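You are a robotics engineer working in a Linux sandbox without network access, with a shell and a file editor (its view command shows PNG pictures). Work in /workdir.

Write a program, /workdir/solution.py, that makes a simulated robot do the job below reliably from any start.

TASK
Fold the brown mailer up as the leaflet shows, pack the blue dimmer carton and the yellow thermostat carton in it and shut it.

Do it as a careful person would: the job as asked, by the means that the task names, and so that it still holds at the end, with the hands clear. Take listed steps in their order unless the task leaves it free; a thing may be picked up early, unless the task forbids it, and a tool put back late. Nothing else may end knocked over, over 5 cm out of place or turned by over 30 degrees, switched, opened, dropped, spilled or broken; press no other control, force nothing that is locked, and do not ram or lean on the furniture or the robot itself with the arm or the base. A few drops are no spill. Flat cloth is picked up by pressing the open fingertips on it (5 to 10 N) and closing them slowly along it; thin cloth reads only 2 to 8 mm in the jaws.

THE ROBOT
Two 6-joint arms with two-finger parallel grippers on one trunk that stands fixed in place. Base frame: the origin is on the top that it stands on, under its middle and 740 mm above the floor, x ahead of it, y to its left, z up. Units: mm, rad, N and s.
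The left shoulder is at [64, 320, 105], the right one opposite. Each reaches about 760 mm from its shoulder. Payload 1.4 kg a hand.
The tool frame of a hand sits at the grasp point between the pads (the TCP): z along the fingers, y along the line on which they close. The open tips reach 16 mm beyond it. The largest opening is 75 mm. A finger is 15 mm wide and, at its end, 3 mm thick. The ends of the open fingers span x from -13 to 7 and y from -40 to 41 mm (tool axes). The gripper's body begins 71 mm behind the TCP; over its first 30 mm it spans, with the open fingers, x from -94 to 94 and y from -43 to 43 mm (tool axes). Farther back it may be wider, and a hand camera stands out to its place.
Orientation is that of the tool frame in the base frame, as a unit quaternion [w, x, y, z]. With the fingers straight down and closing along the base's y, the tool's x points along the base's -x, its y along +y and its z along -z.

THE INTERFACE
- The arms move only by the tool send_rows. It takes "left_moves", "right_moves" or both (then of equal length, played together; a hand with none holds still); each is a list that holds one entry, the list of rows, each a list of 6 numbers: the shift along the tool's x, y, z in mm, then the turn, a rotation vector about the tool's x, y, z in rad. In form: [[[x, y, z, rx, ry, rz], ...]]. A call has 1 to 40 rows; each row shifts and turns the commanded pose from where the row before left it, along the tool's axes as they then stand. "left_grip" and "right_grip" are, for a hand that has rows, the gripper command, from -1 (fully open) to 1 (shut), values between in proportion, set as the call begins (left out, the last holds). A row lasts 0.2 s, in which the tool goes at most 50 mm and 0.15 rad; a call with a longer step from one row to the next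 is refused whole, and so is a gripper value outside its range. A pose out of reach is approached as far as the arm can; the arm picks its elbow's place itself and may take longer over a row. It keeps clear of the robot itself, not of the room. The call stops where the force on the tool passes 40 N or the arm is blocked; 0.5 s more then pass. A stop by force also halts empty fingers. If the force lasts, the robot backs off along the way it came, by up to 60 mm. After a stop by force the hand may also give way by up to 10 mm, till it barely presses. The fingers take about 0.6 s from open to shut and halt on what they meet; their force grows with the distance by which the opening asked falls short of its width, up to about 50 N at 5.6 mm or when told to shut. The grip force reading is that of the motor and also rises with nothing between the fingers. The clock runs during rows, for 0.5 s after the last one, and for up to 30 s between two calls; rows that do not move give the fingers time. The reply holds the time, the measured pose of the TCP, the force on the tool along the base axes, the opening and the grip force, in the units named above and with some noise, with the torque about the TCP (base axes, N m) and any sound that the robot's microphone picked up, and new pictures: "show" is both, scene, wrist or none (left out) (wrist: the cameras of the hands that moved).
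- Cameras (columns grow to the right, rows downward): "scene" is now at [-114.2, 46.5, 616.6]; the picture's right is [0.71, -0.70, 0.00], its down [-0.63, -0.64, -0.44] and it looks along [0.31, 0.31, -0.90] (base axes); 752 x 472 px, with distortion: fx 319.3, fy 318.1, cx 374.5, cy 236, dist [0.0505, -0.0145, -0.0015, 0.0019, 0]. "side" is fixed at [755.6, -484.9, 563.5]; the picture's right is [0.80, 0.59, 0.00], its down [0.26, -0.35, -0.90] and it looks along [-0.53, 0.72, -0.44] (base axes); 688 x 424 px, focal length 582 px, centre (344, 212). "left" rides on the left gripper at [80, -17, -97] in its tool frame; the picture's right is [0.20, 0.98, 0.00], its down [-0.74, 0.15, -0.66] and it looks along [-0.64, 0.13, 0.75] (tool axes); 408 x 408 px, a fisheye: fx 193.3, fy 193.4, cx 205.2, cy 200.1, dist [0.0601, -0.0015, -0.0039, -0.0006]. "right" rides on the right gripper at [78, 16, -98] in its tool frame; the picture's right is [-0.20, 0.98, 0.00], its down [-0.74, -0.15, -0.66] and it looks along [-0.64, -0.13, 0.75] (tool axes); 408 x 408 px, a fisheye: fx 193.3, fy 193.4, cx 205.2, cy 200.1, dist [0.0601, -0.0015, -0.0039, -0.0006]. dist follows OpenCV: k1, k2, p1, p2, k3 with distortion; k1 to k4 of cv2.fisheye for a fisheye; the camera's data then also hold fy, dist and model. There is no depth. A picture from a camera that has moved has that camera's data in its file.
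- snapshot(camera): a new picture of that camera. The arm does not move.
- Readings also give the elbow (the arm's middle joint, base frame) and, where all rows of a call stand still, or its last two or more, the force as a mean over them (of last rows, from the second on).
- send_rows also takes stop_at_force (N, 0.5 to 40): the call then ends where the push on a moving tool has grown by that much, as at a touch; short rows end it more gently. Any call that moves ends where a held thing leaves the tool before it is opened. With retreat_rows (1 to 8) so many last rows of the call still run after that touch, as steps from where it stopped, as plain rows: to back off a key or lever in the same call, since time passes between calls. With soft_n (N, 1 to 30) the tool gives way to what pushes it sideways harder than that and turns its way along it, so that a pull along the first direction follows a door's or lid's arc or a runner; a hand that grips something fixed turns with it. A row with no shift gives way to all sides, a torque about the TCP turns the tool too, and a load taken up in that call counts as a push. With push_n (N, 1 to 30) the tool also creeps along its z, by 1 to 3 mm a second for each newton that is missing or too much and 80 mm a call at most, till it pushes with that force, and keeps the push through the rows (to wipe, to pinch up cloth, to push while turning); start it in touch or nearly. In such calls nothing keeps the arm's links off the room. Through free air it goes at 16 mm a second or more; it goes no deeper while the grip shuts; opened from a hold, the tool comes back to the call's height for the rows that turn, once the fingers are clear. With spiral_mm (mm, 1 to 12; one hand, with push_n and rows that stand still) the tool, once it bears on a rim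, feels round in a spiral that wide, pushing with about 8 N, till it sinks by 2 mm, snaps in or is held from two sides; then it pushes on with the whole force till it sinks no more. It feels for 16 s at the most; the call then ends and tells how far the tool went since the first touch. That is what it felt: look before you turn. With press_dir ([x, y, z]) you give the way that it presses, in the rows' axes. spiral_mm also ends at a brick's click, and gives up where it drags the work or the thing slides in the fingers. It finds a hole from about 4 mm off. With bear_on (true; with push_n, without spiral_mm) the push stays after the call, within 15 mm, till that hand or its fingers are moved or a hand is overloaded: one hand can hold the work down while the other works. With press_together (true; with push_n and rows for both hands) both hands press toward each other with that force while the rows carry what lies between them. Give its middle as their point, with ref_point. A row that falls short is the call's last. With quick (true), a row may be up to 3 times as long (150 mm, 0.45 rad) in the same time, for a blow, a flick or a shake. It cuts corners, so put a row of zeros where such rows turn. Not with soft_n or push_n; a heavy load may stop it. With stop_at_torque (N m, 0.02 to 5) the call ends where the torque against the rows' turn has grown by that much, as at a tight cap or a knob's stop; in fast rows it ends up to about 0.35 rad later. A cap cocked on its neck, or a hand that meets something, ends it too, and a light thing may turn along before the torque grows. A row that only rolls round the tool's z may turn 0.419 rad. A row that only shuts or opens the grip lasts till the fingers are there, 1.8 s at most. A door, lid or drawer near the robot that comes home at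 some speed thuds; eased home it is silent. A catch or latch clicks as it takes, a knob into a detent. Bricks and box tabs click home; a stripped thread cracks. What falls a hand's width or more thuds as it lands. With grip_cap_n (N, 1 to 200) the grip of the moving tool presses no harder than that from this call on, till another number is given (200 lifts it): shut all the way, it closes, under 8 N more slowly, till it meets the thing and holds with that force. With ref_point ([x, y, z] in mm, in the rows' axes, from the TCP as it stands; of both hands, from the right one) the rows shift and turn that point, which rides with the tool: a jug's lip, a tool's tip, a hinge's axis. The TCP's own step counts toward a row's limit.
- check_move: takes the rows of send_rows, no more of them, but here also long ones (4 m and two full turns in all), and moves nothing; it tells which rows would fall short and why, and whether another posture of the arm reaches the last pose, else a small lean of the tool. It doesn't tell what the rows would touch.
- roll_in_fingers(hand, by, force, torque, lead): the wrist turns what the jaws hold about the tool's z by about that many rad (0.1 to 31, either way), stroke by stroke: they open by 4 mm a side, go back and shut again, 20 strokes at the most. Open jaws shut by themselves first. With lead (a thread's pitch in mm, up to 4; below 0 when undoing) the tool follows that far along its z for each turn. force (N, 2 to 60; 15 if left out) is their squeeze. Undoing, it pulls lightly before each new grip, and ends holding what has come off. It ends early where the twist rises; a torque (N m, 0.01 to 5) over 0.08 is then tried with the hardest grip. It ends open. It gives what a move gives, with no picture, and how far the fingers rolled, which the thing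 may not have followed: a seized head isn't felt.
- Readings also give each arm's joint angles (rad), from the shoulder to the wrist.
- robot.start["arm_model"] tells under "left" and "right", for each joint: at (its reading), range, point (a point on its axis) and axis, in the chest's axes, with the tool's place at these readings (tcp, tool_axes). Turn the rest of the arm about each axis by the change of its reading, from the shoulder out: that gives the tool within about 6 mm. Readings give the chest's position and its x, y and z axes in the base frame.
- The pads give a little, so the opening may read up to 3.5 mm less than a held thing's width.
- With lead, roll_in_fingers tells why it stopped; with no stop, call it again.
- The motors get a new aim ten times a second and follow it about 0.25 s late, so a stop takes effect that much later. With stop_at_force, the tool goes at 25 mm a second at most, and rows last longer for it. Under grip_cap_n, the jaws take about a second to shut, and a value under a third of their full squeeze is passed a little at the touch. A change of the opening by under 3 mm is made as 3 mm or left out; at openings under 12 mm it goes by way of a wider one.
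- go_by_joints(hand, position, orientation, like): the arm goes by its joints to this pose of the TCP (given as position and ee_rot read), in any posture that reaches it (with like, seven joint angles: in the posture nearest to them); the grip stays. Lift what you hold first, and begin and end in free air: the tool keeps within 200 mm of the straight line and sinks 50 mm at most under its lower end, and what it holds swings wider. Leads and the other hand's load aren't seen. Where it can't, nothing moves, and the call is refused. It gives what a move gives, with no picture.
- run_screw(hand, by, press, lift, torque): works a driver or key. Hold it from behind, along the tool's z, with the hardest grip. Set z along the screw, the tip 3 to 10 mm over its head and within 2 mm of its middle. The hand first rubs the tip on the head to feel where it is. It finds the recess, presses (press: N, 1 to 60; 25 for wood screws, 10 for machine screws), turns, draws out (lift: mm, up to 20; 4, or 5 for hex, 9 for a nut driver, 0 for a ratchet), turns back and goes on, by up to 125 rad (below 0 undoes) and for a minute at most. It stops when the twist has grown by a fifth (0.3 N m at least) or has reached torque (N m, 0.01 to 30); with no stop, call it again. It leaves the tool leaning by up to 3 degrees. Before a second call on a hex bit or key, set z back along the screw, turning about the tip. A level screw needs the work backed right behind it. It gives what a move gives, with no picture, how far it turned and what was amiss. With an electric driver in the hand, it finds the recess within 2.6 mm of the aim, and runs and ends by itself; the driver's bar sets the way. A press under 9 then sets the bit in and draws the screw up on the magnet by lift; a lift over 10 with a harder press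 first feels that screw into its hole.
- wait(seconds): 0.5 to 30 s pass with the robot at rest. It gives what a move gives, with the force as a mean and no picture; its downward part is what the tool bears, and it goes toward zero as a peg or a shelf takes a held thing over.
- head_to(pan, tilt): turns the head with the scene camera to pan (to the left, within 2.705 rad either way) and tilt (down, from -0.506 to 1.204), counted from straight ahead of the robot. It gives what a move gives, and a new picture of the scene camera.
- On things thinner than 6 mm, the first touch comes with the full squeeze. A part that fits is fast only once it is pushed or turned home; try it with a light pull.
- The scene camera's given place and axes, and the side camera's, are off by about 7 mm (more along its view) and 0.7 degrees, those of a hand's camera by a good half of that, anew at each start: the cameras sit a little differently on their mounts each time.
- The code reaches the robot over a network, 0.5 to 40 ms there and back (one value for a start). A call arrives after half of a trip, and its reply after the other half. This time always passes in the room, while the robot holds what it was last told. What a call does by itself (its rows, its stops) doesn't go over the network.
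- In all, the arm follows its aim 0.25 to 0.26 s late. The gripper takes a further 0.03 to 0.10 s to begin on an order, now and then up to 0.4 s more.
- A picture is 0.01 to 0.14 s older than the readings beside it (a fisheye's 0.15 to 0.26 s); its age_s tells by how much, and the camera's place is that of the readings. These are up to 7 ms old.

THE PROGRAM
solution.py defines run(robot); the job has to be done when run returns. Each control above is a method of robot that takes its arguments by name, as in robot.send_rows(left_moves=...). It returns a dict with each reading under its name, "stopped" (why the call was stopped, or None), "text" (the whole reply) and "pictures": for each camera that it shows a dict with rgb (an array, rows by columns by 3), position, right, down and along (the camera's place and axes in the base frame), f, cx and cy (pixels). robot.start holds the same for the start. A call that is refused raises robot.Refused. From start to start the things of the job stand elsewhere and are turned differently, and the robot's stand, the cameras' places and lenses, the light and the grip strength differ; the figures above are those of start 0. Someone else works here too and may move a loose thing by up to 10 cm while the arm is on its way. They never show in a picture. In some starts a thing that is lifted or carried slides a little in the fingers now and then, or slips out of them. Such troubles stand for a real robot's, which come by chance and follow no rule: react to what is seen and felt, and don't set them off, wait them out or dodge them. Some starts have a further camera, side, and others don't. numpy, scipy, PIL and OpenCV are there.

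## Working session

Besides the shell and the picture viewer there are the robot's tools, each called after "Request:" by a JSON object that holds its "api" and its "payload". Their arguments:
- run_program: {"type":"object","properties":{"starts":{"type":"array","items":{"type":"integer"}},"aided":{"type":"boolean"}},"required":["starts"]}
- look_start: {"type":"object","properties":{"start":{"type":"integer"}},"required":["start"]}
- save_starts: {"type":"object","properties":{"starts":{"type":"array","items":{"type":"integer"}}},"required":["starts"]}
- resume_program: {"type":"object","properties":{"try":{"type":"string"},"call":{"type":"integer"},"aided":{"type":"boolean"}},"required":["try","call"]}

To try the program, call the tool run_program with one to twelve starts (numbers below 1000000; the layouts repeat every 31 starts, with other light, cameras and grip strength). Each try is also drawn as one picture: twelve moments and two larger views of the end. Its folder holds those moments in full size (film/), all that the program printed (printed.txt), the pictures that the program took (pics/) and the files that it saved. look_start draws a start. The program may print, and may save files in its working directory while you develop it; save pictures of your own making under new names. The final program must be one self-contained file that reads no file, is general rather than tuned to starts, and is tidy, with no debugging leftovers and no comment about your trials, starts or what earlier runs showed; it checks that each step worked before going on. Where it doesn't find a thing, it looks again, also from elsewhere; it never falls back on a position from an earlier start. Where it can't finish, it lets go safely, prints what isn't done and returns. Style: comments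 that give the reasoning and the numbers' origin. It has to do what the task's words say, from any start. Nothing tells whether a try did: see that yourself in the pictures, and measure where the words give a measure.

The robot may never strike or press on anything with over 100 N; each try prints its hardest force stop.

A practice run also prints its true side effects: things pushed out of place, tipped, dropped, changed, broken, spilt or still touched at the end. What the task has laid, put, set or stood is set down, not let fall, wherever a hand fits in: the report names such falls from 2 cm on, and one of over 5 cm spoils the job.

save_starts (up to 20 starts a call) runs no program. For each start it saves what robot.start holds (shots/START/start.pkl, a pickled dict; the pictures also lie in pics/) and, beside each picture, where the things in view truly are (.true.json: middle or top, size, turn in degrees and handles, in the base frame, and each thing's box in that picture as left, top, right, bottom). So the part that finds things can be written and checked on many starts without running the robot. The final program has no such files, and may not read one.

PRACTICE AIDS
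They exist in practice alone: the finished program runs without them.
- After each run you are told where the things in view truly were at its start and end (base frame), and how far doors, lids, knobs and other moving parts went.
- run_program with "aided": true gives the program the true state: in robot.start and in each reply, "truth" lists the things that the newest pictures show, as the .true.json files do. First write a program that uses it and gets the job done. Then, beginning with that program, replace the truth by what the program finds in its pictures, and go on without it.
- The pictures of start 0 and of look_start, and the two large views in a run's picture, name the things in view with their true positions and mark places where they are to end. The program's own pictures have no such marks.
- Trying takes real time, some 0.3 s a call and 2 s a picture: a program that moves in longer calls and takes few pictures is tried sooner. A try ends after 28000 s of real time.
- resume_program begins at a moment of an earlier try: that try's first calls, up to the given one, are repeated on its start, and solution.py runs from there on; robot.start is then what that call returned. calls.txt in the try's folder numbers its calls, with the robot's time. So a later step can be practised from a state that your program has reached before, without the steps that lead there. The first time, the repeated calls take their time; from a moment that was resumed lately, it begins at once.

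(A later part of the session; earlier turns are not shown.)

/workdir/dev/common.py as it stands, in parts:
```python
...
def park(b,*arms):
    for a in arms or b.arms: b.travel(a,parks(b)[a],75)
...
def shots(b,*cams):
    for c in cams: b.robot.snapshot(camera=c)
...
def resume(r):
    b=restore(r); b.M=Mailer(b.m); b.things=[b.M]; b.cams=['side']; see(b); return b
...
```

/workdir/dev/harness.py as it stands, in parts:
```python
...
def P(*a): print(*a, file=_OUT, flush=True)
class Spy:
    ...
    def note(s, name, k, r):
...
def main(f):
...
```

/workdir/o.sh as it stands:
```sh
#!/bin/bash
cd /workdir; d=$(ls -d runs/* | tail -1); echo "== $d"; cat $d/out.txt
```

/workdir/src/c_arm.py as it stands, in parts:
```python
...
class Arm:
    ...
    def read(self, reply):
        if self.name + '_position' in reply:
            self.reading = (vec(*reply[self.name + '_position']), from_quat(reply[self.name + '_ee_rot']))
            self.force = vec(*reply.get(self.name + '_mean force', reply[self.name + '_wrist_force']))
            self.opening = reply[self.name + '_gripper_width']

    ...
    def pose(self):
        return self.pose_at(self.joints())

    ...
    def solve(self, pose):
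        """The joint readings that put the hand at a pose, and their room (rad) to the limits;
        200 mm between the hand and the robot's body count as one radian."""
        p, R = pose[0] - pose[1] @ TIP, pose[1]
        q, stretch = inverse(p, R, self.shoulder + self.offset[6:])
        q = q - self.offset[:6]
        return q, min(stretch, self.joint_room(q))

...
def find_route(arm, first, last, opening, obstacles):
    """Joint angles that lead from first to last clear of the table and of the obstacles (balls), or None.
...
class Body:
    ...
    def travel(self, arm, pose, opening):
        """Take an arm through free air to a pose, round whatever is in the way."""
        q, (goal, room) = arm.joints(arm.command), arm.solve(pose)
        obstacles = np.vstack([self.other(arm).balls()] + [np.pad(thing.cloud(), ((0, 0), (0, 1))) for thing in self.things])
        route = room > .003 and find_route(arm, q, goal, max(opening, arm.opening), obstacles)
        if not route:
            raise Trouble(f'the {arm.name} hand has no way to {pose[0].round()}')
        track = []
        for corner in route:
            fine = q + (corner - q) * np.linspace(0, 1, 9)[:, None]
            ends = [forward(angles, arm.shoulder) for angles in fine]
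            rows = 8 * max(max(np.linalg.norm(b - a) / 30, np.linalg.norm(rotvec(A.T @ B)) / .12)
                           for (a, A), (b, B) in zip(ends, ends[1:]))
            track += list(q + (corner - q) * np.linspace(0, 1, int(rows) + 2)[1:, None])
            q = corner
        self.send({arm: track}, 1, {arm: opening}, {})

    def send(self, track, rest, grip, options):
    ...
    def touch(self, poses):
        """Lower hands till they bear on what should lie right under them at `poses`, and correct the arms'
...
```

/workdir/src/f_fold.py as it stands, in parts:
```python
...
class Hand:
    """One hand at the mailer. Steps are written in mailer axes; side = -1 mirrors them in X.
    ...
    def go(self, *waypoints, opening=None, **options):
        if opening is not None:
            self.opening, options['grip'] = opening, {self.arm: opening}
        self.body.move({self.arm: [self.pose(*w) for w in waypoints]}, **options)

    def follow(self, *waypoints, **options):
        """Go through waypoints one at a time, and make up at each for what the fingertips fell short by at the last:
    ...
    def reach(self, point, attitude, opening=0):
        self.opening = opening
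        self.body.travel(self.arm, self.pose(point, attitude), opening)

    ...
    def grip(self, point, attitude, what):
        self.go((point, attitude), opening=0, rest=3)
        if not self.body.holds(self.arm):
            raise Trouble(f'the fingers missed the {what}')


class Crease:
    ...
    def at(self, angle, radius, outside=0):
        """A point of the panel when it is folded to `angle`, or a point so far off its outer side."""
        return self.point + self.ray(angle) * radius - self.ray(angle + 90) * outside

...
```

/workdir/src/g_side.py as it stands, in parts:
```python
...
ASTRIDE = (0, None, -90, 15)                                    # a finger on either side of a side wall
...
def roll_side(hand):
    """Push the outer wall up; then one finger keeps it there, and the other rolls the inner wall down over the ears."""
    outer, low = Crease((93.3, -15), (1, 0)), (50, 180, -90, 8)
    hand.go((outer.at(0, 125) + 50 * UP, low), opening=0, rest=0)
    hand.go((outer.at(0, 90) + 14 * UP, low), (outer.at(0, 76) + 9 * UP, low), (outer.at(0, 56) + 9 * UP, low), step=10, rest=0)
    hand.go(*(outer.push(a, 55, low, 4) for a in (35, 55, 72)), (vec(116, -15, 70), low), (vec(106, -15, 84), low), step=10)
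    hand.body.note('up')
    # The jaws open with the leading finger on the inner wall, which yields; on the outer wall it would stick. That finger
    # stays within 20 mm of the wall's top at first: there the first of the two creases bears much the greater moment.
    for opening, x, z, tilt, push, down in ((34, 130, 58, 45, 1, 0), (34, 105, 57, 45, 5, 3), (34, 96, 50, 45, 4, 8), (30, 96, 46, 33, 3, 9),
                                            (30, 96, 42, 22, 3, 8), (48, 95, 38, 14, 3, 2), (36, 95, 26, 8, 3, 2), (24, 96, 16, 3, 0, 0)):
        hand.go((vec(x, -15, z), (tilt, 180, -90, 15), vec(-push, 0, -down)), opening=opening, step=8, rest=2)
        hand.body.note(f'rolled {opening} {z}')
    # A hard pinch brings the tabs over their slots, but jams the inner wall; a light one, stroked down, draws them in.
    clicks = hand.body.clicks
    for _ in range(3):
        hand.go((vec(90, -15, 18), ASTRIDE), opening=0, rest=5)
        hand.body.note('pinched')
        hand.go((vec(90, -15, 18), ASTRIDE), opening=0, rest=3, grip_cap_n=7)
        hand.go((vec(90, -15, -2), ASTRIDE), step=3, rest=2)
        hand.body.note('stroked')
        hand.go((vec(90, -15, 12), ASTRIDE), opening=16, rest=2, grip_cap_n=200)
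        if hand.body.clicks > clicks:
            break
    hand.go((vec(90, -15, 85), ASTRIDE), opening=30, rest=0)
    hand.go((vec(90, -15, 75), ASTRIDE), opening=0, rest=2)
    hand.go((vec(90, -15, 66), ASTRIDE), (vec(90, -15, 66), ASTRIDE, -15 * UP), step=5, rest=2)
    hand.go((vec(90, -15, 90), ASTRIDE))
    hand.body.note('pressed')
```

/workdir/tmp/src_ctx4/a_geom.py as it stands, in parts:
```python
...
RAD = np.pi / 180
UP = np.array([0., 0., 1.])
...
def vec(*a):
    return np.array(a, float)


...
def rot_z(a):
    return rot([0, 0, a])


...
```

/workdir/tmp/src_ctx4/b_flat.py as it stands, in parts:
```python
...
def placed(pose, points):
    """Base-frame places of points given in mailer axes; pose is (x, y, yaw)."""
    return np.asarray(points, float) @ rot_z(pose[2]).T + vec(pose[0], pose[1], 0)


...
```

```bash
cd /workdir
python3 - <<'E'
s=open('src/g_side.py').read()
a=s.index("    clicks = hand.body.clicks")
s=s[:a]+'''    clicks = hand.body.clicks
    hand.go((vec(90, -15, 21), ASTRIDE), opening=0, rest=5)
    hand.go((vec(90, -15, 21), ASTRIDE), opening=0, rest=3, grip_cap_n=7)
    hand.go((vec(90, -15, -2), ASTRIDE), step=3, rest=2)
    hand.body.note('stroked')
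    hand.go((vec(90, -15, 12), ASTRIDE), opening=30, rest=2, grip_cap_n=200)
    hand.go((vec(90, -15, 85), ASTRIDE), rest=0)
    hand.go((vec(90, -15, 75), ASTRIDE), opening=0, rest=2)
    hand.go((vec(90, -15, 66), ASTRIDE), (vec(90, -15, 66), ASTRIDE, -18 * UP), step=5, rest=2)
    hand.go((vec(90, -15, 90), ASTRIDE))
    hand.body.note('pressed')
    return hand.body.clicks > clicks
'''
open('src/g_side.py','w').write(s)
E
cat > src/h_pack.py <<'E'


# ------------------------------------------------------------------ packing

class Carton:
    """A carton: its size (across, along, high), its pose with Y along it, and the height that it lies at."""

    def __init__(self, name, size, berth):
        self.name, self.size, self.berth, self.pose, self.foot = name, vec(*size), berth, None, 0

    def cloud(self):
        box = np.mgrid[-.5:.5:4j, -.5:.5:5j, 0:1:2j].reshape(3, -1).T
        return placed(self.pose, box * self.size + self.foot * UP)


CARRYING = (0, None, -90, 25)            # pitched, so that the hand's plate clears the standing lid


def pack(body, mailer, carton, arm):
    """Take a carton across its width and set it on the mailer's floor."""
    hand, width = Hand(body, arm, carton, 1), carton.size[0]
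    low = vec(0, 0, carton.foot + 3)
    hand.reach(low + 50 * UP, CARRYING, 75)
    hand.go((low + 12 * UP, CARRYING), step=15, rest=0)
    hand.touch(low, CARRYING)
    hand.go((low + 2 * UP, CARRYING), rest=1)
    hand.go((low + 2 * UP, CARRYING), opening=0, rest=6, grip_cap_n=25)
    body.note('gripped')
    hand.go((low + 45 * UP, CARRYING), step=15)
    body.things.remove(carton)
    hand, down = Hand(body, arm, mailer, 1), vec(carton.berth, 4, 8)
    hand.reach(down + vec(0, -8, 88), CARRYING, None)
    hand.follow((down + vec(0, -3, 80), CARRYING), (down + 15 * UP, CARRYING), step=15)
    hand.go((down - 5 * UP, CARRYING), step=5, rest=2)
    body.note('set')
    hand.go((down - 2 * UP, CARRYING), opening=width + 9, rest=4, grip_cap_n=200)
    hand.go((down + vec(0, -8, 88), CARRYING), step=18)
    body.note('packed')
E
python3 - <<'E'
s=open('/workdir/src/c_arm.py').read()
s=s.replace("route = room > .003 and find_route(arm, q, goal, max(opening, arm.opening), obstacles)","route = room > .003 and find_route(arm, q, goal, max(opening or 0, arm.opening), obstacles)")
s=s.replace("self.send({arm: track}, 1, {arm: opening}, {})","self.send({arm: track}, 1, {} if opening is None else {arm: opening}, {})")
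s=s.replace('''"""Take an arm through free air to a pose, round whatever is in the way."""''','''"""Take an arm through free air to a pose, round whatever is in the way. An opening of None keeps the grip."""''')
open('/workdir/src/c_arm.py','w').write(s)
s=open('/workdir/src/f_fold.py').read()
s=s.replace("""        self.opening = opening
        self.body.travel""","""        self.opening = opening or 0
        self.body.travel""")
open('/workdir/src/f_fold.py','w').write(s)
E
cat > dev/x8.py <<'E'
def ex(r):
    b=resume(r); L,R=b.arms; b.cams=[]; real=type(r._r).__name__!='Fake'; b.who='l'
    if not real: b.M.angles=dict(back=86,front=88,**{k+s:90 for k in('outer','top','inner','front ear','back ear') for s in '+-'})
    else: b.M.angles.update(back=86,front=88,**{k+s:90 for k in('outer','top','inner','front ear','back ear') for s in '+-'})
    C=[Carton('blue dimmer carton',(50,75,22),27),Carton('yellow thermostat carton',(42,62,18),-35)]
    for c in C:
        t=r.T[c.name]; c.foot=t['foot_top_z'][0]; opts=[]
        for k in (90,-90):
            c.pose=vec(*t['centre'][:2],(t['yaw']+k)*RAD); opts.append((L.solve(Hand(b,L,c,1).pose(vec(0,0,20),CARRYING))[1],k))
        P(opts); c.pose=vec(*t['centre'][:2],(t['yaw']+max(opts)[1])*RAD); b.things.append(c)
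    for c in C:
        pack(b,b.M,c,L)
        m=r.pose(); t=r.T.get(c.name)
        if t: P(c.name,rot_z(-m[2])@(vec(*t['centre'])-vec(*m[:2],0)),t['yaw']-m[2]/RAD)
    park(b,L); b.mark(); shots(b,'side')
run=main(ex)
E
./b.sh x8 runs/060_start8/state414.pkl; N=30 python3 tmp/dry.py 8 298 -7 -91 | cut -c1-150
```

```text
[(np.float64(-0.9525361779697881), 90), (np.float64(0.17440682368901428), -90)]
[(np.float64(-0.9494400872498305), 90), (np.float64(0.16276656522801447), -90)]
423 gripped: l [-474.1  -54.3   13. ] e[ 0. -0. -0.] F[-0.3 -0.3  0.6] w0 | M[298.0, -7.0] -91.0 t0 
427 follow [27.  1. 88.] lag [ 0. -0. -0.]: l [27.  1. 88.] e[-0.  0.  0.] F[-0.3 -0.3  0.6] w0 | M[298.0, -7.0] -91.0 t0 
429 follow [27.  4. 23.] lag [ 0. -0. -0.]: l [27.  4. 23.] e[-0.  0.  0.] F[-0.3 -0.3  0.6] w0 | M[298.0, -7.0] -91.0 t0 
431 set: l [27.  4.  3.] e[-0.  0.  0.] F[-0.3 -0.3  0.6] w0 | M[298.0, -7.0] -91.0 t0 
434 packed: l [27. -4. 96.] e[-0.  0.  0.] F[-0.3 -0.3  0.6] w59 | M[298.0, -7.0] -91.0 t0 
blue dimmer carton [-474.1  -54.3   19. ] 139.0
442 gripped: l [-532.9 -122.3   13. ] e[-0. -0. -0.] F[-0.3 -0.3  0.6] w0 | M[298.0, -7.0] -91.0 t0 
446 follow [-35.   1.  88.] lag [ 0.  0. -0.]: l [-35.   1.  88.] e[-0. -0.  0.] F[-0.3 -0.3  0.6] w0 | M[298.0, -7.0] -91.0 t0 
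448 follow [-35.   4.  23.] lag [ 0.  0. -0.]: l [-35.   4.  23.] e[-0. -0.  0.] F[-0.3 -0.3  0.6] w0 | M[298.0, -7.0] -91.0 t0 
450 set: l [-35.   4.   3.] e[-0. -0.  0.] F[-0.3 -0.3  0.6] w0 | M[298.0, -7.0] -91.0 t0 
453 packed: l [-35.  -4.  96.] e[-0. -0.  0.] F[-0.3 -0.3  0.6] w51 | M[298.0, -7.0] -91.0 t0 
yellow thermostat carton [-532.9 -122.3   17. ] 139.0
STATE 454
calls 455 t 0.0 cpu 1
```

Request:
{"api": "resume_program", "payload": {"try": "060_start8", "call": 414, "aided": true}}

```text
start 8: the program ran to its end; ended at 623 s after 40 calls; force stops 0; side effects: none; picture: runs/061_start8/film.png
truly, at the start (base frame, mm): brown mailer middle [219.0, 135.0, 2.0], turned 94.0 degrees; blue dimmer carton middle [252.0, 468.0, 19.0], turned 48.0 degrees; brown mailer inside top [215.0, 135.0, 3.0], turned 94.0 degrees; yellow thermostat carton middle [185.0, 528.0, 17.0], turned 48.0 degrees; order board middle [220.0, 497.0, 4.0], turned 48.0 degrees; brown mailer left inner wall middle [233.0, -59.0, 2.0], turned to 0.0 degrees (shut 90.0, open 0.0); brown mailer left wall top middle [230.0, -25.0, 2.0], turned to 0.0 degrees (shut 90.0, open 0.0); brown mailer left front ear middle [316.0, 25.0, 2.0], turned to -0.0 degrees (shut 90.0, open 0.0); brown mailer left outer wall middle [228.0, 10.0, 2.0], turned to -0.0 degrees (shut 90.0, open 0.0); brown mailer right inner wall middle [205.0, 328.0, 2.0], turned to 0.0 degrees (shut 90.0, open 0.0); brown mailer right wall top middle [207.0, 294.0, 2.0], turned to 0.0 degrees (shut 90.0, open 0.0); brown mailer left back ear middle [138.0, 12.0, 2.0], turned to 0.0 degrees (shut 90.0, open 0.0); brown mailer right back ear middle [122.0, 244.0, 2.0], turned to 0.0 degrees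 (shut 90.0, open 0.0); brown mailer right outer wall middle [210.0, 259.0, 2.0], turned to -0.0 degrees (shut 90.0, open 0.0)
truly, at the end (base frame, mm): brown mailer middle [298.0, -7.0, 2.0], turned -91.0 degrees; blue dimmer carton middle [306.0, -35.0, 14.0], turned 0.0 degrees; brown mailer inside top [302.0, -7.0, 3.0], turned -91.0 degrees; yellow thermostat carton middle [315.0, 27.0, 12.0], turned 1.0 degrees; order board middle [224.0, 506.0, 4.0], turned 47.0 degrees; brown mailer right lid wing middle [357.0, -114.0, 123.0], turned to 1.9 degrees (shut 90.0, open 0.0); brown mailer right wall top middle [296.0, -97.0, 65.0], turned to 90.5 degrees (shut 90.0, open 0.0); brown mailer right front ear middle [263.0, -97.0, 32.0], turned to 89.5 degrees (shut 90.0, open 0.0); brown mailer right outer wall middle [296.0, -101.0, 33.0], turned to 89.6 degrees (shut 90.0, open 0.0); brown mailer right inner wall middle [296.0, -94.0, 33.0], turned to 88.9 degrees (shut 90.0, open 0.0); brown mailer left wall top middle [300.0, 83.0, 65.0], turned to 84.9 degrees (shut 90.0, open 0.0); brown mailer right back ear middle [330.0, -98.0, 32.0], turned to 89.5 degrees (shut 90.0, open 0.0); brown mailer left lid wing middle [363.0, 97.0, 123.0], turned to -1.3 degrees (shut 90.0, open 0.0); brown mailer left front ear middle [267.0, 84.0, 32.0], turned to 89.5 degrees (shut 90.0, open 0.0); brown mailer left outer wall middle [300.0, 86.0, 33.0], turned to 89.6 degrees (shut 90.0, open 0.0); brown mailer left inner wall middle [300.0, 79.0, 34.0], turned to 94.5 degrees (shut 90.0, open 0.0)
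truly, parts that move: brown mailer left inner wall turns from 90 (shut) to 0 (open) degrees: 0 at the start, 0 to 109.5 on the way, 94.5 at the end; brown mailer left wall top turns from 90 (shut) to 0 (open) degrees: 0 at the start, 0 to 89.6 on the way, 84.9 at the end; brown mailer left front ear turns from 90 (shut) to 0 (open) degrees: -0 at the start, -0 to 90 on the way, 89.5 at the end; brown mailer left outer wall turns from 90 (shut) to 0 (open) degrees: -0 at the start, -0 to 90.4 on the way, 89.6 at the end; brown mailer right inner wall turns from 90 (shut) to 0 (open) degrees: 0 at the start, 0 to 88.9 on the way, 88.9 at the end; brown mailer right wall top turns from 90 (shut) to 0 (open) degrees: 0 at the start, 0 to 92.8 on the way, 90.5 at the end; brown mailer left back ear turns from 90 (shut) to 0 (open) degrees: 0 at the start, 0 to 90 on the way, 89.5 at the end; brown mailer right back ear turns from 90 (shut) to 0 (open) degrees: 0 at the start, 0 to 90 on the way, 89.5 at the end
```

```bash
cd /workdir; ./o.sh | sed 's/ t[0-9]* [bfl].*//' | cut -c1-200
```

```text
== runs/061_start8
[(np.float64(-0.9525361779697881), 90), (np.float64(0.17440682368901428), -90)]
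[(np.float64(-0.9494400872498305), 90), (np.float64(0.16276656522801447), -90)]
422 gripped: l [-476.4  -56.5   11.9] e[-2.3 -2.3 -1.1] F[ 0.3  0.2 -0.5] w50 | M[298.0, -7.0] -91.0
426 follow [27.  1. 88.] lag [ 0.9  3.6 -0.2]: l [25.9 -3.5 88.2] e[-1.1 -4.5  0.2] F[8.1 4.  2.4] w50 | M[298.0, -7.0] -91.0
428 follow [27.  4. 23.] lag [ 1.1  3.8 -0.7]: l [26.7  3.8 23.7] e[-1.2 -3.8  0.9] F[-1.  -2.4 -0.1] w50 | M[298.0, -7.0] -91.0
430 set: l [27.2  2.1  9.5] e[ 0.2 -1.9  6.5] F[1.  1.  4.2] w50 | M[298.0, -7.0] -91.0
433 packed: l [25.3 -5.3 93.1] e[-1.7 -1.3 -2.9] F[8.4 5.8 2.2] w60 | M[298.0, -7.0] -91.0
blue dimmer carton [27.9  8.5 14. ] 91.0
440 gripped: l [-533.5 -123.3   12.2] e[-0.6 -1.  -0.8] F[-0.7  0.1 -0.3] w42 | M[298.0, -7.0] -91.0
444 follow [-35.   1.  88.] lag [0.5 2.7 0.7]: l [-35.6  -2.4  87.1] e[-0.6 -3.4 -0.9] F[6.2 3.  3.2] w42 | M[298.0, -7.0] -91.0
446 follow [-35.   4.  23.] lag [ 0.2  3.3 -1.3]: l [-34.6   3.3  25.5] e[-0.1 -3.4  1.8] F[-2.4 -1.8 -2. ] w42 | M[298.0, -7.0] -91.0
448 set: l [-35.6   2.4   8.1] e[-0.6 -1.6  5.1] F[0.7 0.4 4.3] w42 | M[298.0, -7.0] -91.0
451 packed: l [-36.4  -5.3  92.8] e[-1.4 -1.3 -3.2] F[ 0.3  1.6 -1.2] w51 | M[298.0, -7.0] -91.0
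yellow thermostat carton [-34.3  16.4  12. ] 92.0
STATE 453
calls 454 t 623.0 cpu 1
```

```bash
cd /workdir && ls && wc -l src/*.py dev/*.py && cat b.sh o.sh && cat dev/x8.py
```

```text
__pycache__
b.sh
dev
o.sh
pics
runs
shots
solution.py
src
start0
tmp
   211 src/a_geom.py
    68 src/b2_model.py
   115 src/b_flat.py
   211 src/c_arm.py
    72 src/d_cal.py
    57 src/e_drag.py
   235 src/f_fold.py
   105 src/g_side.py
    38 src/h_pack.py
    18 dev/arm.py
    36 dev/cal0.py
    25 dev/cam.py
    15 dev/coll.py
    84 dev/common.py
    14 dev/e1.py
    27 dev/e2.py
    64 dev/fit0.py
    54 dev/h0.py
   175 dev/h1.py
    47 dev/harness.py
    24 dev/kin.py
    20 dev/sheet.py
    31 dev/x1.py
    41 dev/x2.py
     4 dev/x3.py
    20 dev/x3b.py
     4 dev/x4.py
    28 dev/x5.py
    37 dev/x6.py
    17 dev/x7.py
    16 dev/x8.py
    21 dev/x9.py
  1934 total
#!/bin/bash
# b.sh EXPERIMENT [state.pkl] : dev build
cd /workdir; cat src/*.py dev/harness.py dev/common.py > solution.py
[ -n "$2" ] && python3 -c "print('STATE='+repr(open('$2','rb').read()))" >> solution.py
cat dev/$1.py >> solution.py; python3 -m py_compile solution.py
#!/bin/bash
cd /workdir; d=$(ls -d runs/* | tail -1); echo "== $d"; cat $d/out.txt
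def ex(r):
    b=resume(r); L,R=b.arms; b.cams=[]; real=type(r._r).__name__!='Fake'; b.who='l'
    if not real: b.M.angles=dict(back=86,front=88,**{k+s:90 for k in('outer','top','inner','front ear','back ear') for s in '+-'})
    else: b.M.angles.update(back=86,front=88,**{k+s:90 for k in('outer','top','inner','front ear','back ear') for s in '+-'})
    C=[Carton('blue dimmer carton',(50,75,22),27),Carton('yellow thermostat carton',(42,62,18),-35)]
    for c in C:
        t=r.T[c.name]; c.foot=t['foot_top_z'][0]; opts=[]
        for k in (90,-90):
            c.pose=vec(*t['centre'][:2],(t['yaw']+k)*RAD); opts.append((L.solve(Hand(b,L,c,1).pose(vec(0,0,20),CARRYING))[1],k))
        P(opts); c.pose=vec(*t['centre'][:2],(t['yaw']+max(opts)[1])*RAD); b.things.append(c)
    for c in C:
        pack(b,b.M,c,L)
        m=r.pose(); t=r.T.get(c.name)
        if t: P(c.name,rot_z(-m[2])@(vec(*t['centre'])-vec(*m[:2],0)),t['yaw']-m[2]/RAD)
    park(b,L); b.mark(); shots(b,'side')
run=main(ex)
```

```bash
cd /workdir && cat src/a_geom.py src/b2_model.py
```

```text
import cv2
import numpy as np
from scipy.ndimage import map_coordinates
from scipy.optimize import least_squares
from scipy.spatial.distance import cdist

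RAD = np.pi / 180
UP = np.array([0., 0., 1.])


class Trouble(Exception):
    """A step could not be done; the text says which."""


# ------------------------------------------------------------------ geometry

def vec(*a):
    return np.array(a, float)


def unit(v):
    return np.asarray(v, float) / np.linalg.norm(v)


def rot(w):
    return cv2.Rodrigues(np.array(w, float))[0]


def rot_z(a):
    return rot([0, 0, a])


def rotvec(R):
    v = vec(R[2, 1] - R[1, 2], R[0, 2] - R[2, 0], R[1, 0] - R[0, 1]) / 2
    s, c = np.linalg.norm(v), (np.trace(R) - 1) / 2
    if c < -.9:
        return cv2.Rodrigues(R)[0][:, 0]
    return v * (np.arctan2(s, c) / s if s > 1e-9 else 1)


def from_quat(q):
    v = np.array(q[1:], float)
    return rot(unit(v) * 2 * np.arctan2(np.linalg.norm(v), q[0]))


def wrap(a):
    return (a + np.pi) % (2 * np.pi) - np.pi


def sind(a):
    return np.sin(np.asarray(a) * RAD)


def cosd(a):
    return np.cos(np.asarray(a) * RAD)


def tool(tilt, toward, camera):
    """Tool axes: the fingers lean by `tilt` from straight down so that their tips lead in the
    direction `toward`; the camera side (tool x) faces `camera`. All three are in degrees."""
    upright = rot_z(camera * RAD) @ np.diag([1., -1., -1.])
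    return rot(vec(sind(toward), -cosd(toward), 0) * tilt * RAD) @ upright


# ------------------------------------------------------------------ the arms' kinematics
# Link lengths and ranges are those of robot.start["arm_model"]. The wrist axes are such that
# the inverse has a closed form, so every row can be checked before it is sent.

JOINT_LOW = vec(-2.583, -1.536, .035, -1.536, -1.536, -2.059)
JOINT_HIGH = vec(3.019, 2.059, 3.054, 1.536, 1.536, 2.059)
JOINT_STIFFNESS = vec(80, 80, 80, 10, 10, 10) * 1e3      # N mm per rad, from sag under known pushes
WRIST_TO_TCP = vec(44, 0, 166.3)
TIP = vec(0, 0, 16)                      # middle of the fingertips, in tool axes


def forward(q, shoulder):
    a, b, c = np.cumsum(q[1:4])
    r = 20 + 264 * np.sin(a) + 245 * np.sin(b) - 60 * np.cos(b) + 74 * np.sin(c)
    z = 264 * np.cos(a) + 245 * np.cos(b) + 60 * np.sin(b) + 74 * np.cos(c)
    R = rot_z(q[0]) @ rot([0, c, 0]) @ rot([q[4], 0, 0]) @ rot_z(q[5])
    return shoulder + vec(r * np.cos(q[0]), r * np.sin(q[0]), z) + R @ WRIST_TO_TCP, R


def inverse(p, R, shoulder):
    """Joint angles for a TCP pose, and how far the arm is from being stretched out (100 mm as one)."""
    w = p - R @ WRIST_TO_TCP - shoulder
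    q1 = np.arctan2(w[1], w[0])
    m = rot_z(-q1) @ R
    c = np.arctan2(m[0, 2], m[2, 2]) % (2 * np.pi)
    r, z = np.hypot(w[0], w[1]) - 20 - 74 * np.sin(c), w[2] - 74 * np.cos(c)
    fore, d = np.hypot(245, 60), np.hypot(r, z)
    e = np.arccos(np.clip((d * d - 264 ** 2 - fore ** 2) / (2 * 264 * fore), -1, 1))
    a = np.arctan2(r, z) - np.arctan2(fore * np.sin(e), 264 + fore * np.cos(e))
    q3 = e + np.arctan2(60, 245)
    q = vec(q1, a, q3, c - a - q3, -np.arcsin(np.clip(m[1, 2], -1, 1)), np.arctan2(m[1, 0], m[1, 1]))
    return q, (510 - d) / 100


def to_segment(points, a, b):
    u = np.clip((points - a) @ (b - a) / ((b - a) @ (b - a)), 0, 1)
    return np.linalg.norm(points - a - u[:, None] * (b - a), axis=1)


# Balls round the hand's camera, rack ends, fingertips and wrist (tool axes, radius); their sizes and
# those of the robot's foot, upper arm and mast are fitted to what check_move refuses.
HAND_BALLS = vec([88, 0, -108, 20], [17, 0, -112, 20], [-79, 50, -72, 15], [-79, -50, -72, 15], [0, 35, -15, 24],
                 [0, -35, -15, 24], [-60, 0, -157, 40])


def body_gap(q, shoulder):
    """How far (mm) the hand is from its own arm and from the head's mast."""
    p, R = forward(q, shoulder)
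    balls, out = HAND_BALLS[:, :3] @ R.T + p, vec(np.cos(q[0]), np.sin(q[0]), 0)
    pivot = shoulder + 20 * out
    elbow = pivot + 264 * (np.sin(q[1]) * out + np.cos(q[1]) * UP)
    rods = ((shoulder - 105 * UP, pivot, 54), (pivot, elbow, 45), (vec(25, 0, 0), vec(-181, 0, 612), 35))
    return min((to_segment(balls, a, b) - HAND_BALLS[:, 3]).min() - radius for a, b, radius in rods)


def arm_balls(q, shoulder, opening):
    """Balls (x, y, z, radius) that wrap the whole arm: fingers, the plate that they run on, motor, camera, links."""
    p, R = forward(q, shoulder)
    w, camera = opening / 2, -17 * np.sign(shoulder[1])
    half = vec([0, w + 1, 9, 7], [-7, w + 3, -8, 12], [-14, w + 5, -32, 18], [-10, w + 8, -56, 18], [-48, w + 5, -50, 16],
               [-80, 33, -82, 18], [-44, 33, -84, 18], [-8, 33, -84, 18], [-78, 10, -72, 18])
    hand = np.vstack([np.stack([half, half * [1, -1, 1, 1]], 1).reshape(-1, 4), [-44, 0, -120, 32], [-44, 0, -162, 34],
                      [10, camera * .4, -118, 12], [35, camera * .6, -114, 12], [60, camera * .8, -110, 12],
                      [86, camera, -104, 17]])
    out = vec(np.cos(q[0]), np.sin(q[0]), 0)
    upper, fore, last = (np.sin(a) * out + np.cos(a) * UP for a in np.cumsum(q[1:4]))
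    wrist = p - R @ WRIST_TO_TCP
    links = [wrist - 74 * last - u * fore for u in np.linspace(0, 245, 8)] + [wrist + 58 * np.cross(last, np.cross(UP, out))]
    links += [shoulder + 20 * out + u * upper for u in np.linspace(0, 264, 7)]
    return np.vstack([np.c_[hand[:, :3] @ R.T + p, hand[:, 3]], np.c_[links, np.repeat([36, 45], [8, 8])]])


def gap_between(a, b):
    return (cdist(a[:, :3], b[:, :3]) - a[:, 3:] - b[:, 3]).min()


# ------------------------------------------------------------------ cameras

class View:
    """A picture with its lens and the best known place of its camera."""

    def __init__(self, picture):
        self.rgb = picture['rgb']
        self.fisheye = picture.get('model') == 'fisheye'
        self.dist = picture.get('dist', [0] * 5)
        self.focal = vec(picture['f'], picture.get('fy', picture['f']))
        self.centre = vec(picture['cx'], picture['cy'])
        u, _, v = np.linalg.svd(np.array([picture[k] for k in ('right', 'down', 'along')]).T)
        self.R, self.t = u @ v, np.array(picture['position'], float)
        self.smooth = cv2.GaussianBlur(self.rgb.astype(np.float32), (0, 0), .7)

    def project(self, points, shift=None):
        """Pixels of points; far outside the picture for those that the lens cannot see."""
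        R, t = (self.R, self.t) if shift is None else self.shifted(shift)
        c, d = (np.asarray(points, float) - t) @ R, self.dist
        if self.fisheye:
            r = np.hypot(c[..., 0], c[..., 1]) + 1e-9
            angle = np.arctan2(r, c[..., 2])
            a2 = angle * angle
            k = angle * (1 + a2 * (d[0] + a2 * (d[1] + a2 * (d[2] + a2 * d[3])))) / r
            x, y, seen = c[..., 0] * k, c[..., 1] * k, angle < 1.3
        else:
            z = np.maximum(c[..., 2], 1e-3)
            x, y = c[..., 0] / z, c[..., 1] / z
            r2 = x * x + y * y
            k, seen = 1 + r2 * (d[0] + r2 * (d[1] + r2 * d[4])), r2 < 2.6
            x, y = (x * k + 2 * d[2] * x * y + d[3] * (r2 + 2 * x * x),
                    y * k + d[2] * (r2 + 2 * y * y) + 2 * d[3] * x * y)
        return np.where(seen[..., None], np.stack([x, y], -1) * self.focal + self.centre, -1e4)

    def shifted(self, shift):
        """The camera's pose after a small move: three mm, then three turns as mm at 200 mm."""
        return rot(shift[3:] / 200) @ self.R, self.t + shift[:3]

    def move(self, shift):
        self.R, self.t = self.shifted(shift)

    def jacobian(self, points, normals):
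        """How far the points' pixels go along `normals` for each part of a small camera move."""
        uv = self.project(points)
        return np.array([((self.project(points, e) - uv) * normals).sum(1) for e in np.eye(6) * .01]).T / .01

    def across(self, points, tangents, outward):
        """Pixels of edge points and the edge's normals in the picture, pointing outward."""
        uv = self.project(points)
        along = self.project(points + tangents) - uv
        n = np.c_[along[:, 1], -along[:, 0]]
        n /= np.linalg.norm(n, axis=1)[:, None] + 1e-9
        return uv, n * np.sign(((self.project(points + outward) - uv) * n).sum(1))[:, None]


def sample(image, uv, outside=0.):
    return map_coordinates(image, [uv[..., 1], uv[..., 0]], order=1, cval=outside)


def profiles(image, uv, normals, reach, outside=0.):
    """The image across each edge point, at every half pixel up to `reach`."""
    s = np.arange(-reach, reach + .01, .5)
    return s, sample(image, uv[:, None] + normals[:, None] * s[:, None], outside)


def peaks(s, strength, least):
    """Where each profile's edge strength peaks (the centroid of the peak), and whether it does."""
    k, top = strength.argmax(1), strength.max(1)
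    w = np.clip(strength - top[:, None] / 2, 0, None) * (abs(np.arange(len(s)) - k[:, None]) < 4)
    return (w * s).sum(1) / (w.sum(1) + 1e-9), (top > least) & (k > 0) & (k < len(s) - 1)


# ------------------------------------------------------------------ the hinged mailer

def mirrored(half):
    return half + [(-x, y) for x, y in half[::-1]]


def panel_table():
    """name: (parent, a point of the crease, direction away from it, outline), all on the flat blank.
    Side panels are named with + or - for their side."""
    ear = [(90, 63), (145, 64.5), (145, 103.5), (119.5, 117.3), (90, 119.5)]
    table = {'floor': (None, (0, 0), (0, 1), mirrored([(93.3, -59), (93.3, 59)])),
             'front': ('floor', (0, -59), (0, -1), mirrored([(90, -121.3), (90, -59)])),
             'back': ('floor', (0, 59), (0, 1), mirrored([(90, 59), (90, 122)])),
             'lid': ('back', (0, 122), (0, 1), mirrored([(82.2, 122), (82.2, 236.2)])),
             'tuck': ('lid', (0, 236.2), (0, 1), mirrored([(77, 236.2), (77, 270), (74, 281), (66, 289), (55, 291.5)]))}
    for s, side in ((1, '+'), (-1, '-')):
        for name, parent, x, outline in (
                ('front ear', 'front', 90, [(x, -y) for x, y in ear]), ('back ear', 'back', 90, ear),
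                ('outer', 'floor', 93.3, [(93.3, -60), (156.3, -60), (156.3, 60), (93.3, 60)]),
                ('top', 'outer' + side, 156.3, [(156.3, -58), (163.1, -56), (163.1, 56), (156.3, 58)]),
                ('inner', 'top' + side, 163.1, [(163.1, -56), (223, -53), (223, 53), (163.1, 56)]),
                ('wing', 'lid', 82.2, [(82.2, 124), (100, 129), (116, 143.5), (128, 160), (135.5, 173), (135.5, 208),
                                       (82.2, 227.3)])):
            table[name + side] = (parent, (s * x, 0), (s, 0), [(s * x, y) for x, y in outline])
    return table


PANELS = panel_table()
MID = 1.5                                # the creases lie in the middle of the card


def panel_frames(angles):
    """For each panel the turn and shift that take its flat points to mailer axes; angles in degrees."""
    frames = {None: (np.eye(3), np.zeros(3))}
    for name, (parent, point, away, _) in PANELS.items():
        (R, t), point = frames[parent], vec(*point, MID)
        fold = rot(vec(away[1], -away[0], 0) * angles.get(name, 0) * RAD)
        frames[name] = (R @ fold, t + R @ (point - fold @ point))
    return frames


def on_panel(angles, name, x, y, z=MID):
    R, t = panel_frames(angles)[name]
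    return R @ vec(x, y, z) + t


def panel_cloud(outline, spacing=14):
    """Points all over a flat panel."""
    corners = np.array(outline, np.float32)
    (x0, y0), (x1, y1) = corners.min(0), corners.max(0)
    grid = [(x, y) for x in np.linspace(x0, x1, int((x1 - x0) / spacing) + 2)
            for y in np.linspace(y0, y1, int((y1 - y0) / spacing) + 2)]
    return np.array([(x, y, MID) for x, y in grid if cv2.pointPolygonTest(corners, (float(x), float(y)), True) > -4])


CLOUDS = {name: panel_cloud(panel[3]) for name, panel in PANELS.items()}


class Mailer:
    """What is known of the mailer: its pose (x, y, yaw) and its creases' angles in degrees."""

    def __init__(self, pose, angles=None):
        self.pose, self.angles = np.array(pose, float), dict(angles or {})

    def cloud(self):
        frames = panel_frames(self.angles)
        return placed(self.pose, np.vstack([points @ frames[name][0].T + frames[name][1] for name, points in CLOUDS.items()]))
```

```bash
cd /workdir && cat src/c_arm.py
```

```text
# ------------------------------------------------------------------ moving

class Arm:
    """One arm. A `pose` is (fingertip middle, tool axes) as they truly lie in the base frame."""

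    def __init__(self, name, start):
        self.name, self.side = name, 1 if name == 'right' else -1
        self.shoulder = vec(60, -300 * self.side, 105)
        self.offset = np.zeros(9)              # true less read: six joint angles, the shoulder's place
        self.read(start)
        self.command = self.reading
        view = View(start['pictures'][name])
        p, R = self.reading
        self.given_mount = self.mount = (R.T @ view.R, R.T @ (view.t - p))

    def read(self, reply):
        if self.name + '_position' in reply:
            self.reading = (vec(*reply[self.name + '_position']), from_quat(reply[self.name + '_ee_rot']))
            self.force = vec(*reply.get(self.name + '_mean force', reply[self.name + '_wrist_force']))
            self.opening = reply[self.name + '_gripper_width']

    def joints(self, read=None):
        return inverse(*(read or self.reading), self.shoulder)[0]

    def true_tcp(self, q, offset):
        return forward(q + offset[:6], self.shoulder + offset[6:])

    def pose_at(self, q):
        p, R = self.true_tcp(q, self.offset)
        return p + R @ TIP, R

    def pose(self):
        return self.pose_at(self.joints())

    def aim(self):
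        return self.pose_at(self.joints(self.command))

    def solve(self, pose):
        """The joint readings that put the hand at a pose, and their room (rad) to the limits;
        200 mm between the hand and the robot's body count as one radian."""
        p, R = pose[0] - pose[1] @ TIP, pose[1]
        q, stretch = inverse(p, R, self.shoulder + self.offset[6:])
        q = q - self.offset[:6]
        return q, min(stretch, self.joint_room(q))

    def joint_room(self, q):
        return min((q - JOINT_LOW).min(), (JOINT_HIGH - q).min(), body_gap(q, self.shoulder) / 200)

    def balls(self, q=None, opening=None):
        q = self.joints() if q is None else q
        return arm_balls(q + self.offset[:6], self.shoulder + self.offset[6:], self.opening if opening is None else opening)

    def room(self, poses):
        return min(self.solve(pose)[1] for pose in poses)

    def loaded(self, pose, force):
        """The pose to command so that the fingertips, at `pose`, press with `force` (N). The joints are
        springs; across the fingers the hand gives 5 mm for each newton, far too much to leave out."""
        q = self.solve(pose)[0]
        tip = self.pose_at(q)[0]
        torque = np.array([(self.pose_at(q + e)[0] - tip) @ force for e in np.eye(6) * 1e-4]) / 1e-4
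        bend = torque / JOINT_STIFFNESS
        # An arm that stays much over 100 mm behind its command counts as blocked.
        return self.pose_at(q + bend * min(1, 85 / (np.linalg.norm(self.pose_at(q + bend)[0] - tip) + 1e-9)))

    def camera_at(self, q, offset):
        p, R = self.true_tcp(q, offset)
        return R @ self.mount[0], p + R @ self.mount[1]


def find_route(arm, first, last, opening, obstacles):
    """Joint angles that lead from first to last clear of the table and of the obstacles (balls), or None.
    The way keeps 20 mm from everything, but for its ends, which may lie nearer."""
    def clearance(q):
        balls = arm.balls(q, opening)
        return min(gap_between(balls, obstacles), (balls[:, 2] - balls[:, 3]).min() - 3), balls[0, :3]

    ends = [clearance(first), clearance(last)]

    def free(a, b):
        steps = np.linspace(0, 1, int(abs(b - a).max() / .05) + 3)[1:]
        for u in steps[np.argsort(abs(steps - .5))]:
            q = a + (b - a) * u
            gap, tip = clearance(q)
            need = min(20, *(least - 3 + .25 * np.linalg.norm(tip - end) for least, end in ends))
            if gap < need or arm.joint_room(q) < 0 or q[2] < .4:          # under 0.4 the elbow is about to straighten
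                return False
        return True

    # Two trees grow from the ends, at random and ever wider, till they meet.
    random, trees = np.random.default_rng(0), ([[first]], [[last]])
    if free(first, last):
        return [last]
    for k in range(400):
        own, other = trees[k % 2], trees[1 - k % 2]
        q = first + (last - first) * random.random() + random.normal(size=6) * min(.15 + k / 200, .7) * vec(1, 1, 1, 1, .6, .6)
        way = min(own, key=lambda way: abs(way[-1] - q).max())
        q = np.clip(way[-1] + (q - way[-1]) * min(1, .5 / abs(q - way[-1]).max()), JOINT_LOW + .05, JOINT_HIGH - .05)
        if free(way[-1], q):
            own.append(way + [q])
            for rest in sorted(other, key=lambda way: abs(way[-1] - q).max())[:2]:
                if free(q, rest[-1]):
                    way = (own[-1] + rest[::-1])[::1 - k % 2 * 2]
                    short = [first]
                    while len(way) > 1:
                        way = way[next((i for i in range(len(way) - 1, 1, -1) if free(way[0], way[i])), 1):]
                        short.append(way[0])
                    return short[1:]
    return None


class Body:
    """Both arms and the cameras. `things` are what they have to keep clear of; each gives a cloud() of points."""

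    def __init__(self, robot):
        self.robot, self.things, self.clicks = robot, [], 0
        self.left, self.right = self.arms = [Arm(name, robot.start) for name in ('left', 'right')]

    def take(self, reply):
        for arm in self.arms:
            arm.read(reply)
        self.clicks += (reply.get('heard') or '').count('click')
        return reply

    def other(self, arm):
        return self.left if arm is self.right else self.right

    def move(self, paths, step=25, rest=1, grip=None, **options):
        """Take each arm of `paths` straight through its poses, at `step` mm a row, then stand for `rest` rows."""
        paths = {arm: list(p) if isinstance(p, list) else [p] for arm, p in paths.items()}
        legs = max(1, *map(len, paths.values()))
        paths = {arm: ([arm.aim()] + p + (p[-1:] or [arm.aim()]) * legs) for arm, p in paths.items()}
        track = {arm: [] for arm in paths}
        for k in range(legs):
            n = max(max(np.linalg.norm(p[k + 1][0] - p[k][0]) / step,
                        np.linalg.norm(rotvec(p[k][1].T @ p[k + 1][1])) / .11) for p in paths.values())
            for arm, p in paths.items():
                (a, A), (b, B) = p[k], p[k + 1]
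                for u in np.linspace(0, 1, max(1, int(np.ceil(n))) + 1)[1:]:
                    q, room = arm.solve((a + (b - a) * u, A @ rot(rotvec(A.T @ B) * u)))
                    if room < .003:
                        raise Trouble(f'the {arm.name} hand cannot reach {b.round()}')
                    track[arm].append(q)
        self.send(track, rest, grip or {}, options)

    def travel(self, arm, pose, opening):
        """Take an arm through free air to a pose, round whatever is in the way. An opening of None keeps the grip."""
        q, (goal, room) = arm.joints(arm.command), arm.solve(pose)
        obstacles = np.vstack([self.other(arm).balls()] + [np.pad(thing.cloud(), ((0, 0), (0, 1))) for thing in self.things])
        route = room > .003 and find_route(arm, q, goal, max(opening or 0, arm.opening), obstacles)
        if not route:
            raise Trouble(f'the {arm.name} hand has no way to {pose[0].round()}')
        track = []
        for corner in route:
            fine = q + (corner - q) * np.linspace(0, 1, 9)[:, None]
            ends = [forward(angles, arm.shoulder) for angles in fine]
            rows = 8 * max(max(np.linalg.norm(b - a) / 30, np.linalg.norm(rotvec(A.T @ B)) / .12)
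                           for (a, A), (b, B) in zip(ends, ends[1:]))
            track += list(q + (corner - q) * np.linspace(0, 1, int(rows) + 2)[1:, None])
            q = corner
        self.send({arm: track}, 1, {} if opening is None else {arm: opening}, {})

    def send(self, track, rest, grip, options):
        for arm, width in grip.items():
            options[arm.name + '_grip'] = float(np.clip(1 - width / 37.5, -1, 1))
        track = {arm: [forward(q, arm.shoulder) for q in angles + angles[-1:] * rest] for arm, angles in track.items()}
        for first in range(0, len(next(iter(track.values()))), 40):
            for arm, poses in track.items():
                rows = []
                for p, R in poses[first:first + 40]:
                    p0, R0 = arm.command
                    rows.append(np.r_[R0.T @ (p - p0), rotvec(R0.T @ R)].round(6).tolist())
                    arm.command = (p, R)
                options[arm.name + '_moves'] = [rows]
            reply = self.take(self.robot.send_rows(**options))
            if reply['stopped'] or 'out of reach' in reply['text']:
                for arm in self.arms if reply['stopped'] else track:      # a stop unloads both arms
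                    arm.command = arm.reading
                raise Trouble(reply['stopped'] or 'a hand fell short of its way')

    def holds(self, arm, least=.8):
        """Shut jaws read 0 when they are empty, and 1.9 on one layer of card."""
        return arm.opening > least

    def where(self, arm, expected):
        return arm.pose()[0]

    def touch(self, poses):
        """Lower hands till they bear on what should lie right under them at `poses`, and correct the arms'
        heights by it: pictures fix the height only to 4 mm, more than the card is thick."""
        def lowered(by):
            return {arm: (p - by * UP, R) for arm, (p, R) in poses.items()}

        self.move(lowered(-8), step=12, rest=0)
        for depth in (10, 16):
            self.move(lowered(depth), step=5, rest=2)
            # A free hand rests within 2 mm of its aim; 4.5 mm above it, it presses with about 5 N.
            landed = [arm for arm in poses if arm.pose()[0][2] - arm.aim()[0][2] > 4.5]
            if len(landed) == len(poses):
                break
        for arm in landed:
            arm.offset[8] -= arm.pose()[0][2] - poses[arm][0][2]
        return landed

    def hand_view(self, arm):
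        """A new picture of a hand's camera, placed by the calibrated arm."""
        view = View(self.robot.snapshot(camera=arm.name)['pictures'][arm.name])
        view.R, view.t = arm.camera_at(arm.joints(), arm.offset)
        return view
```

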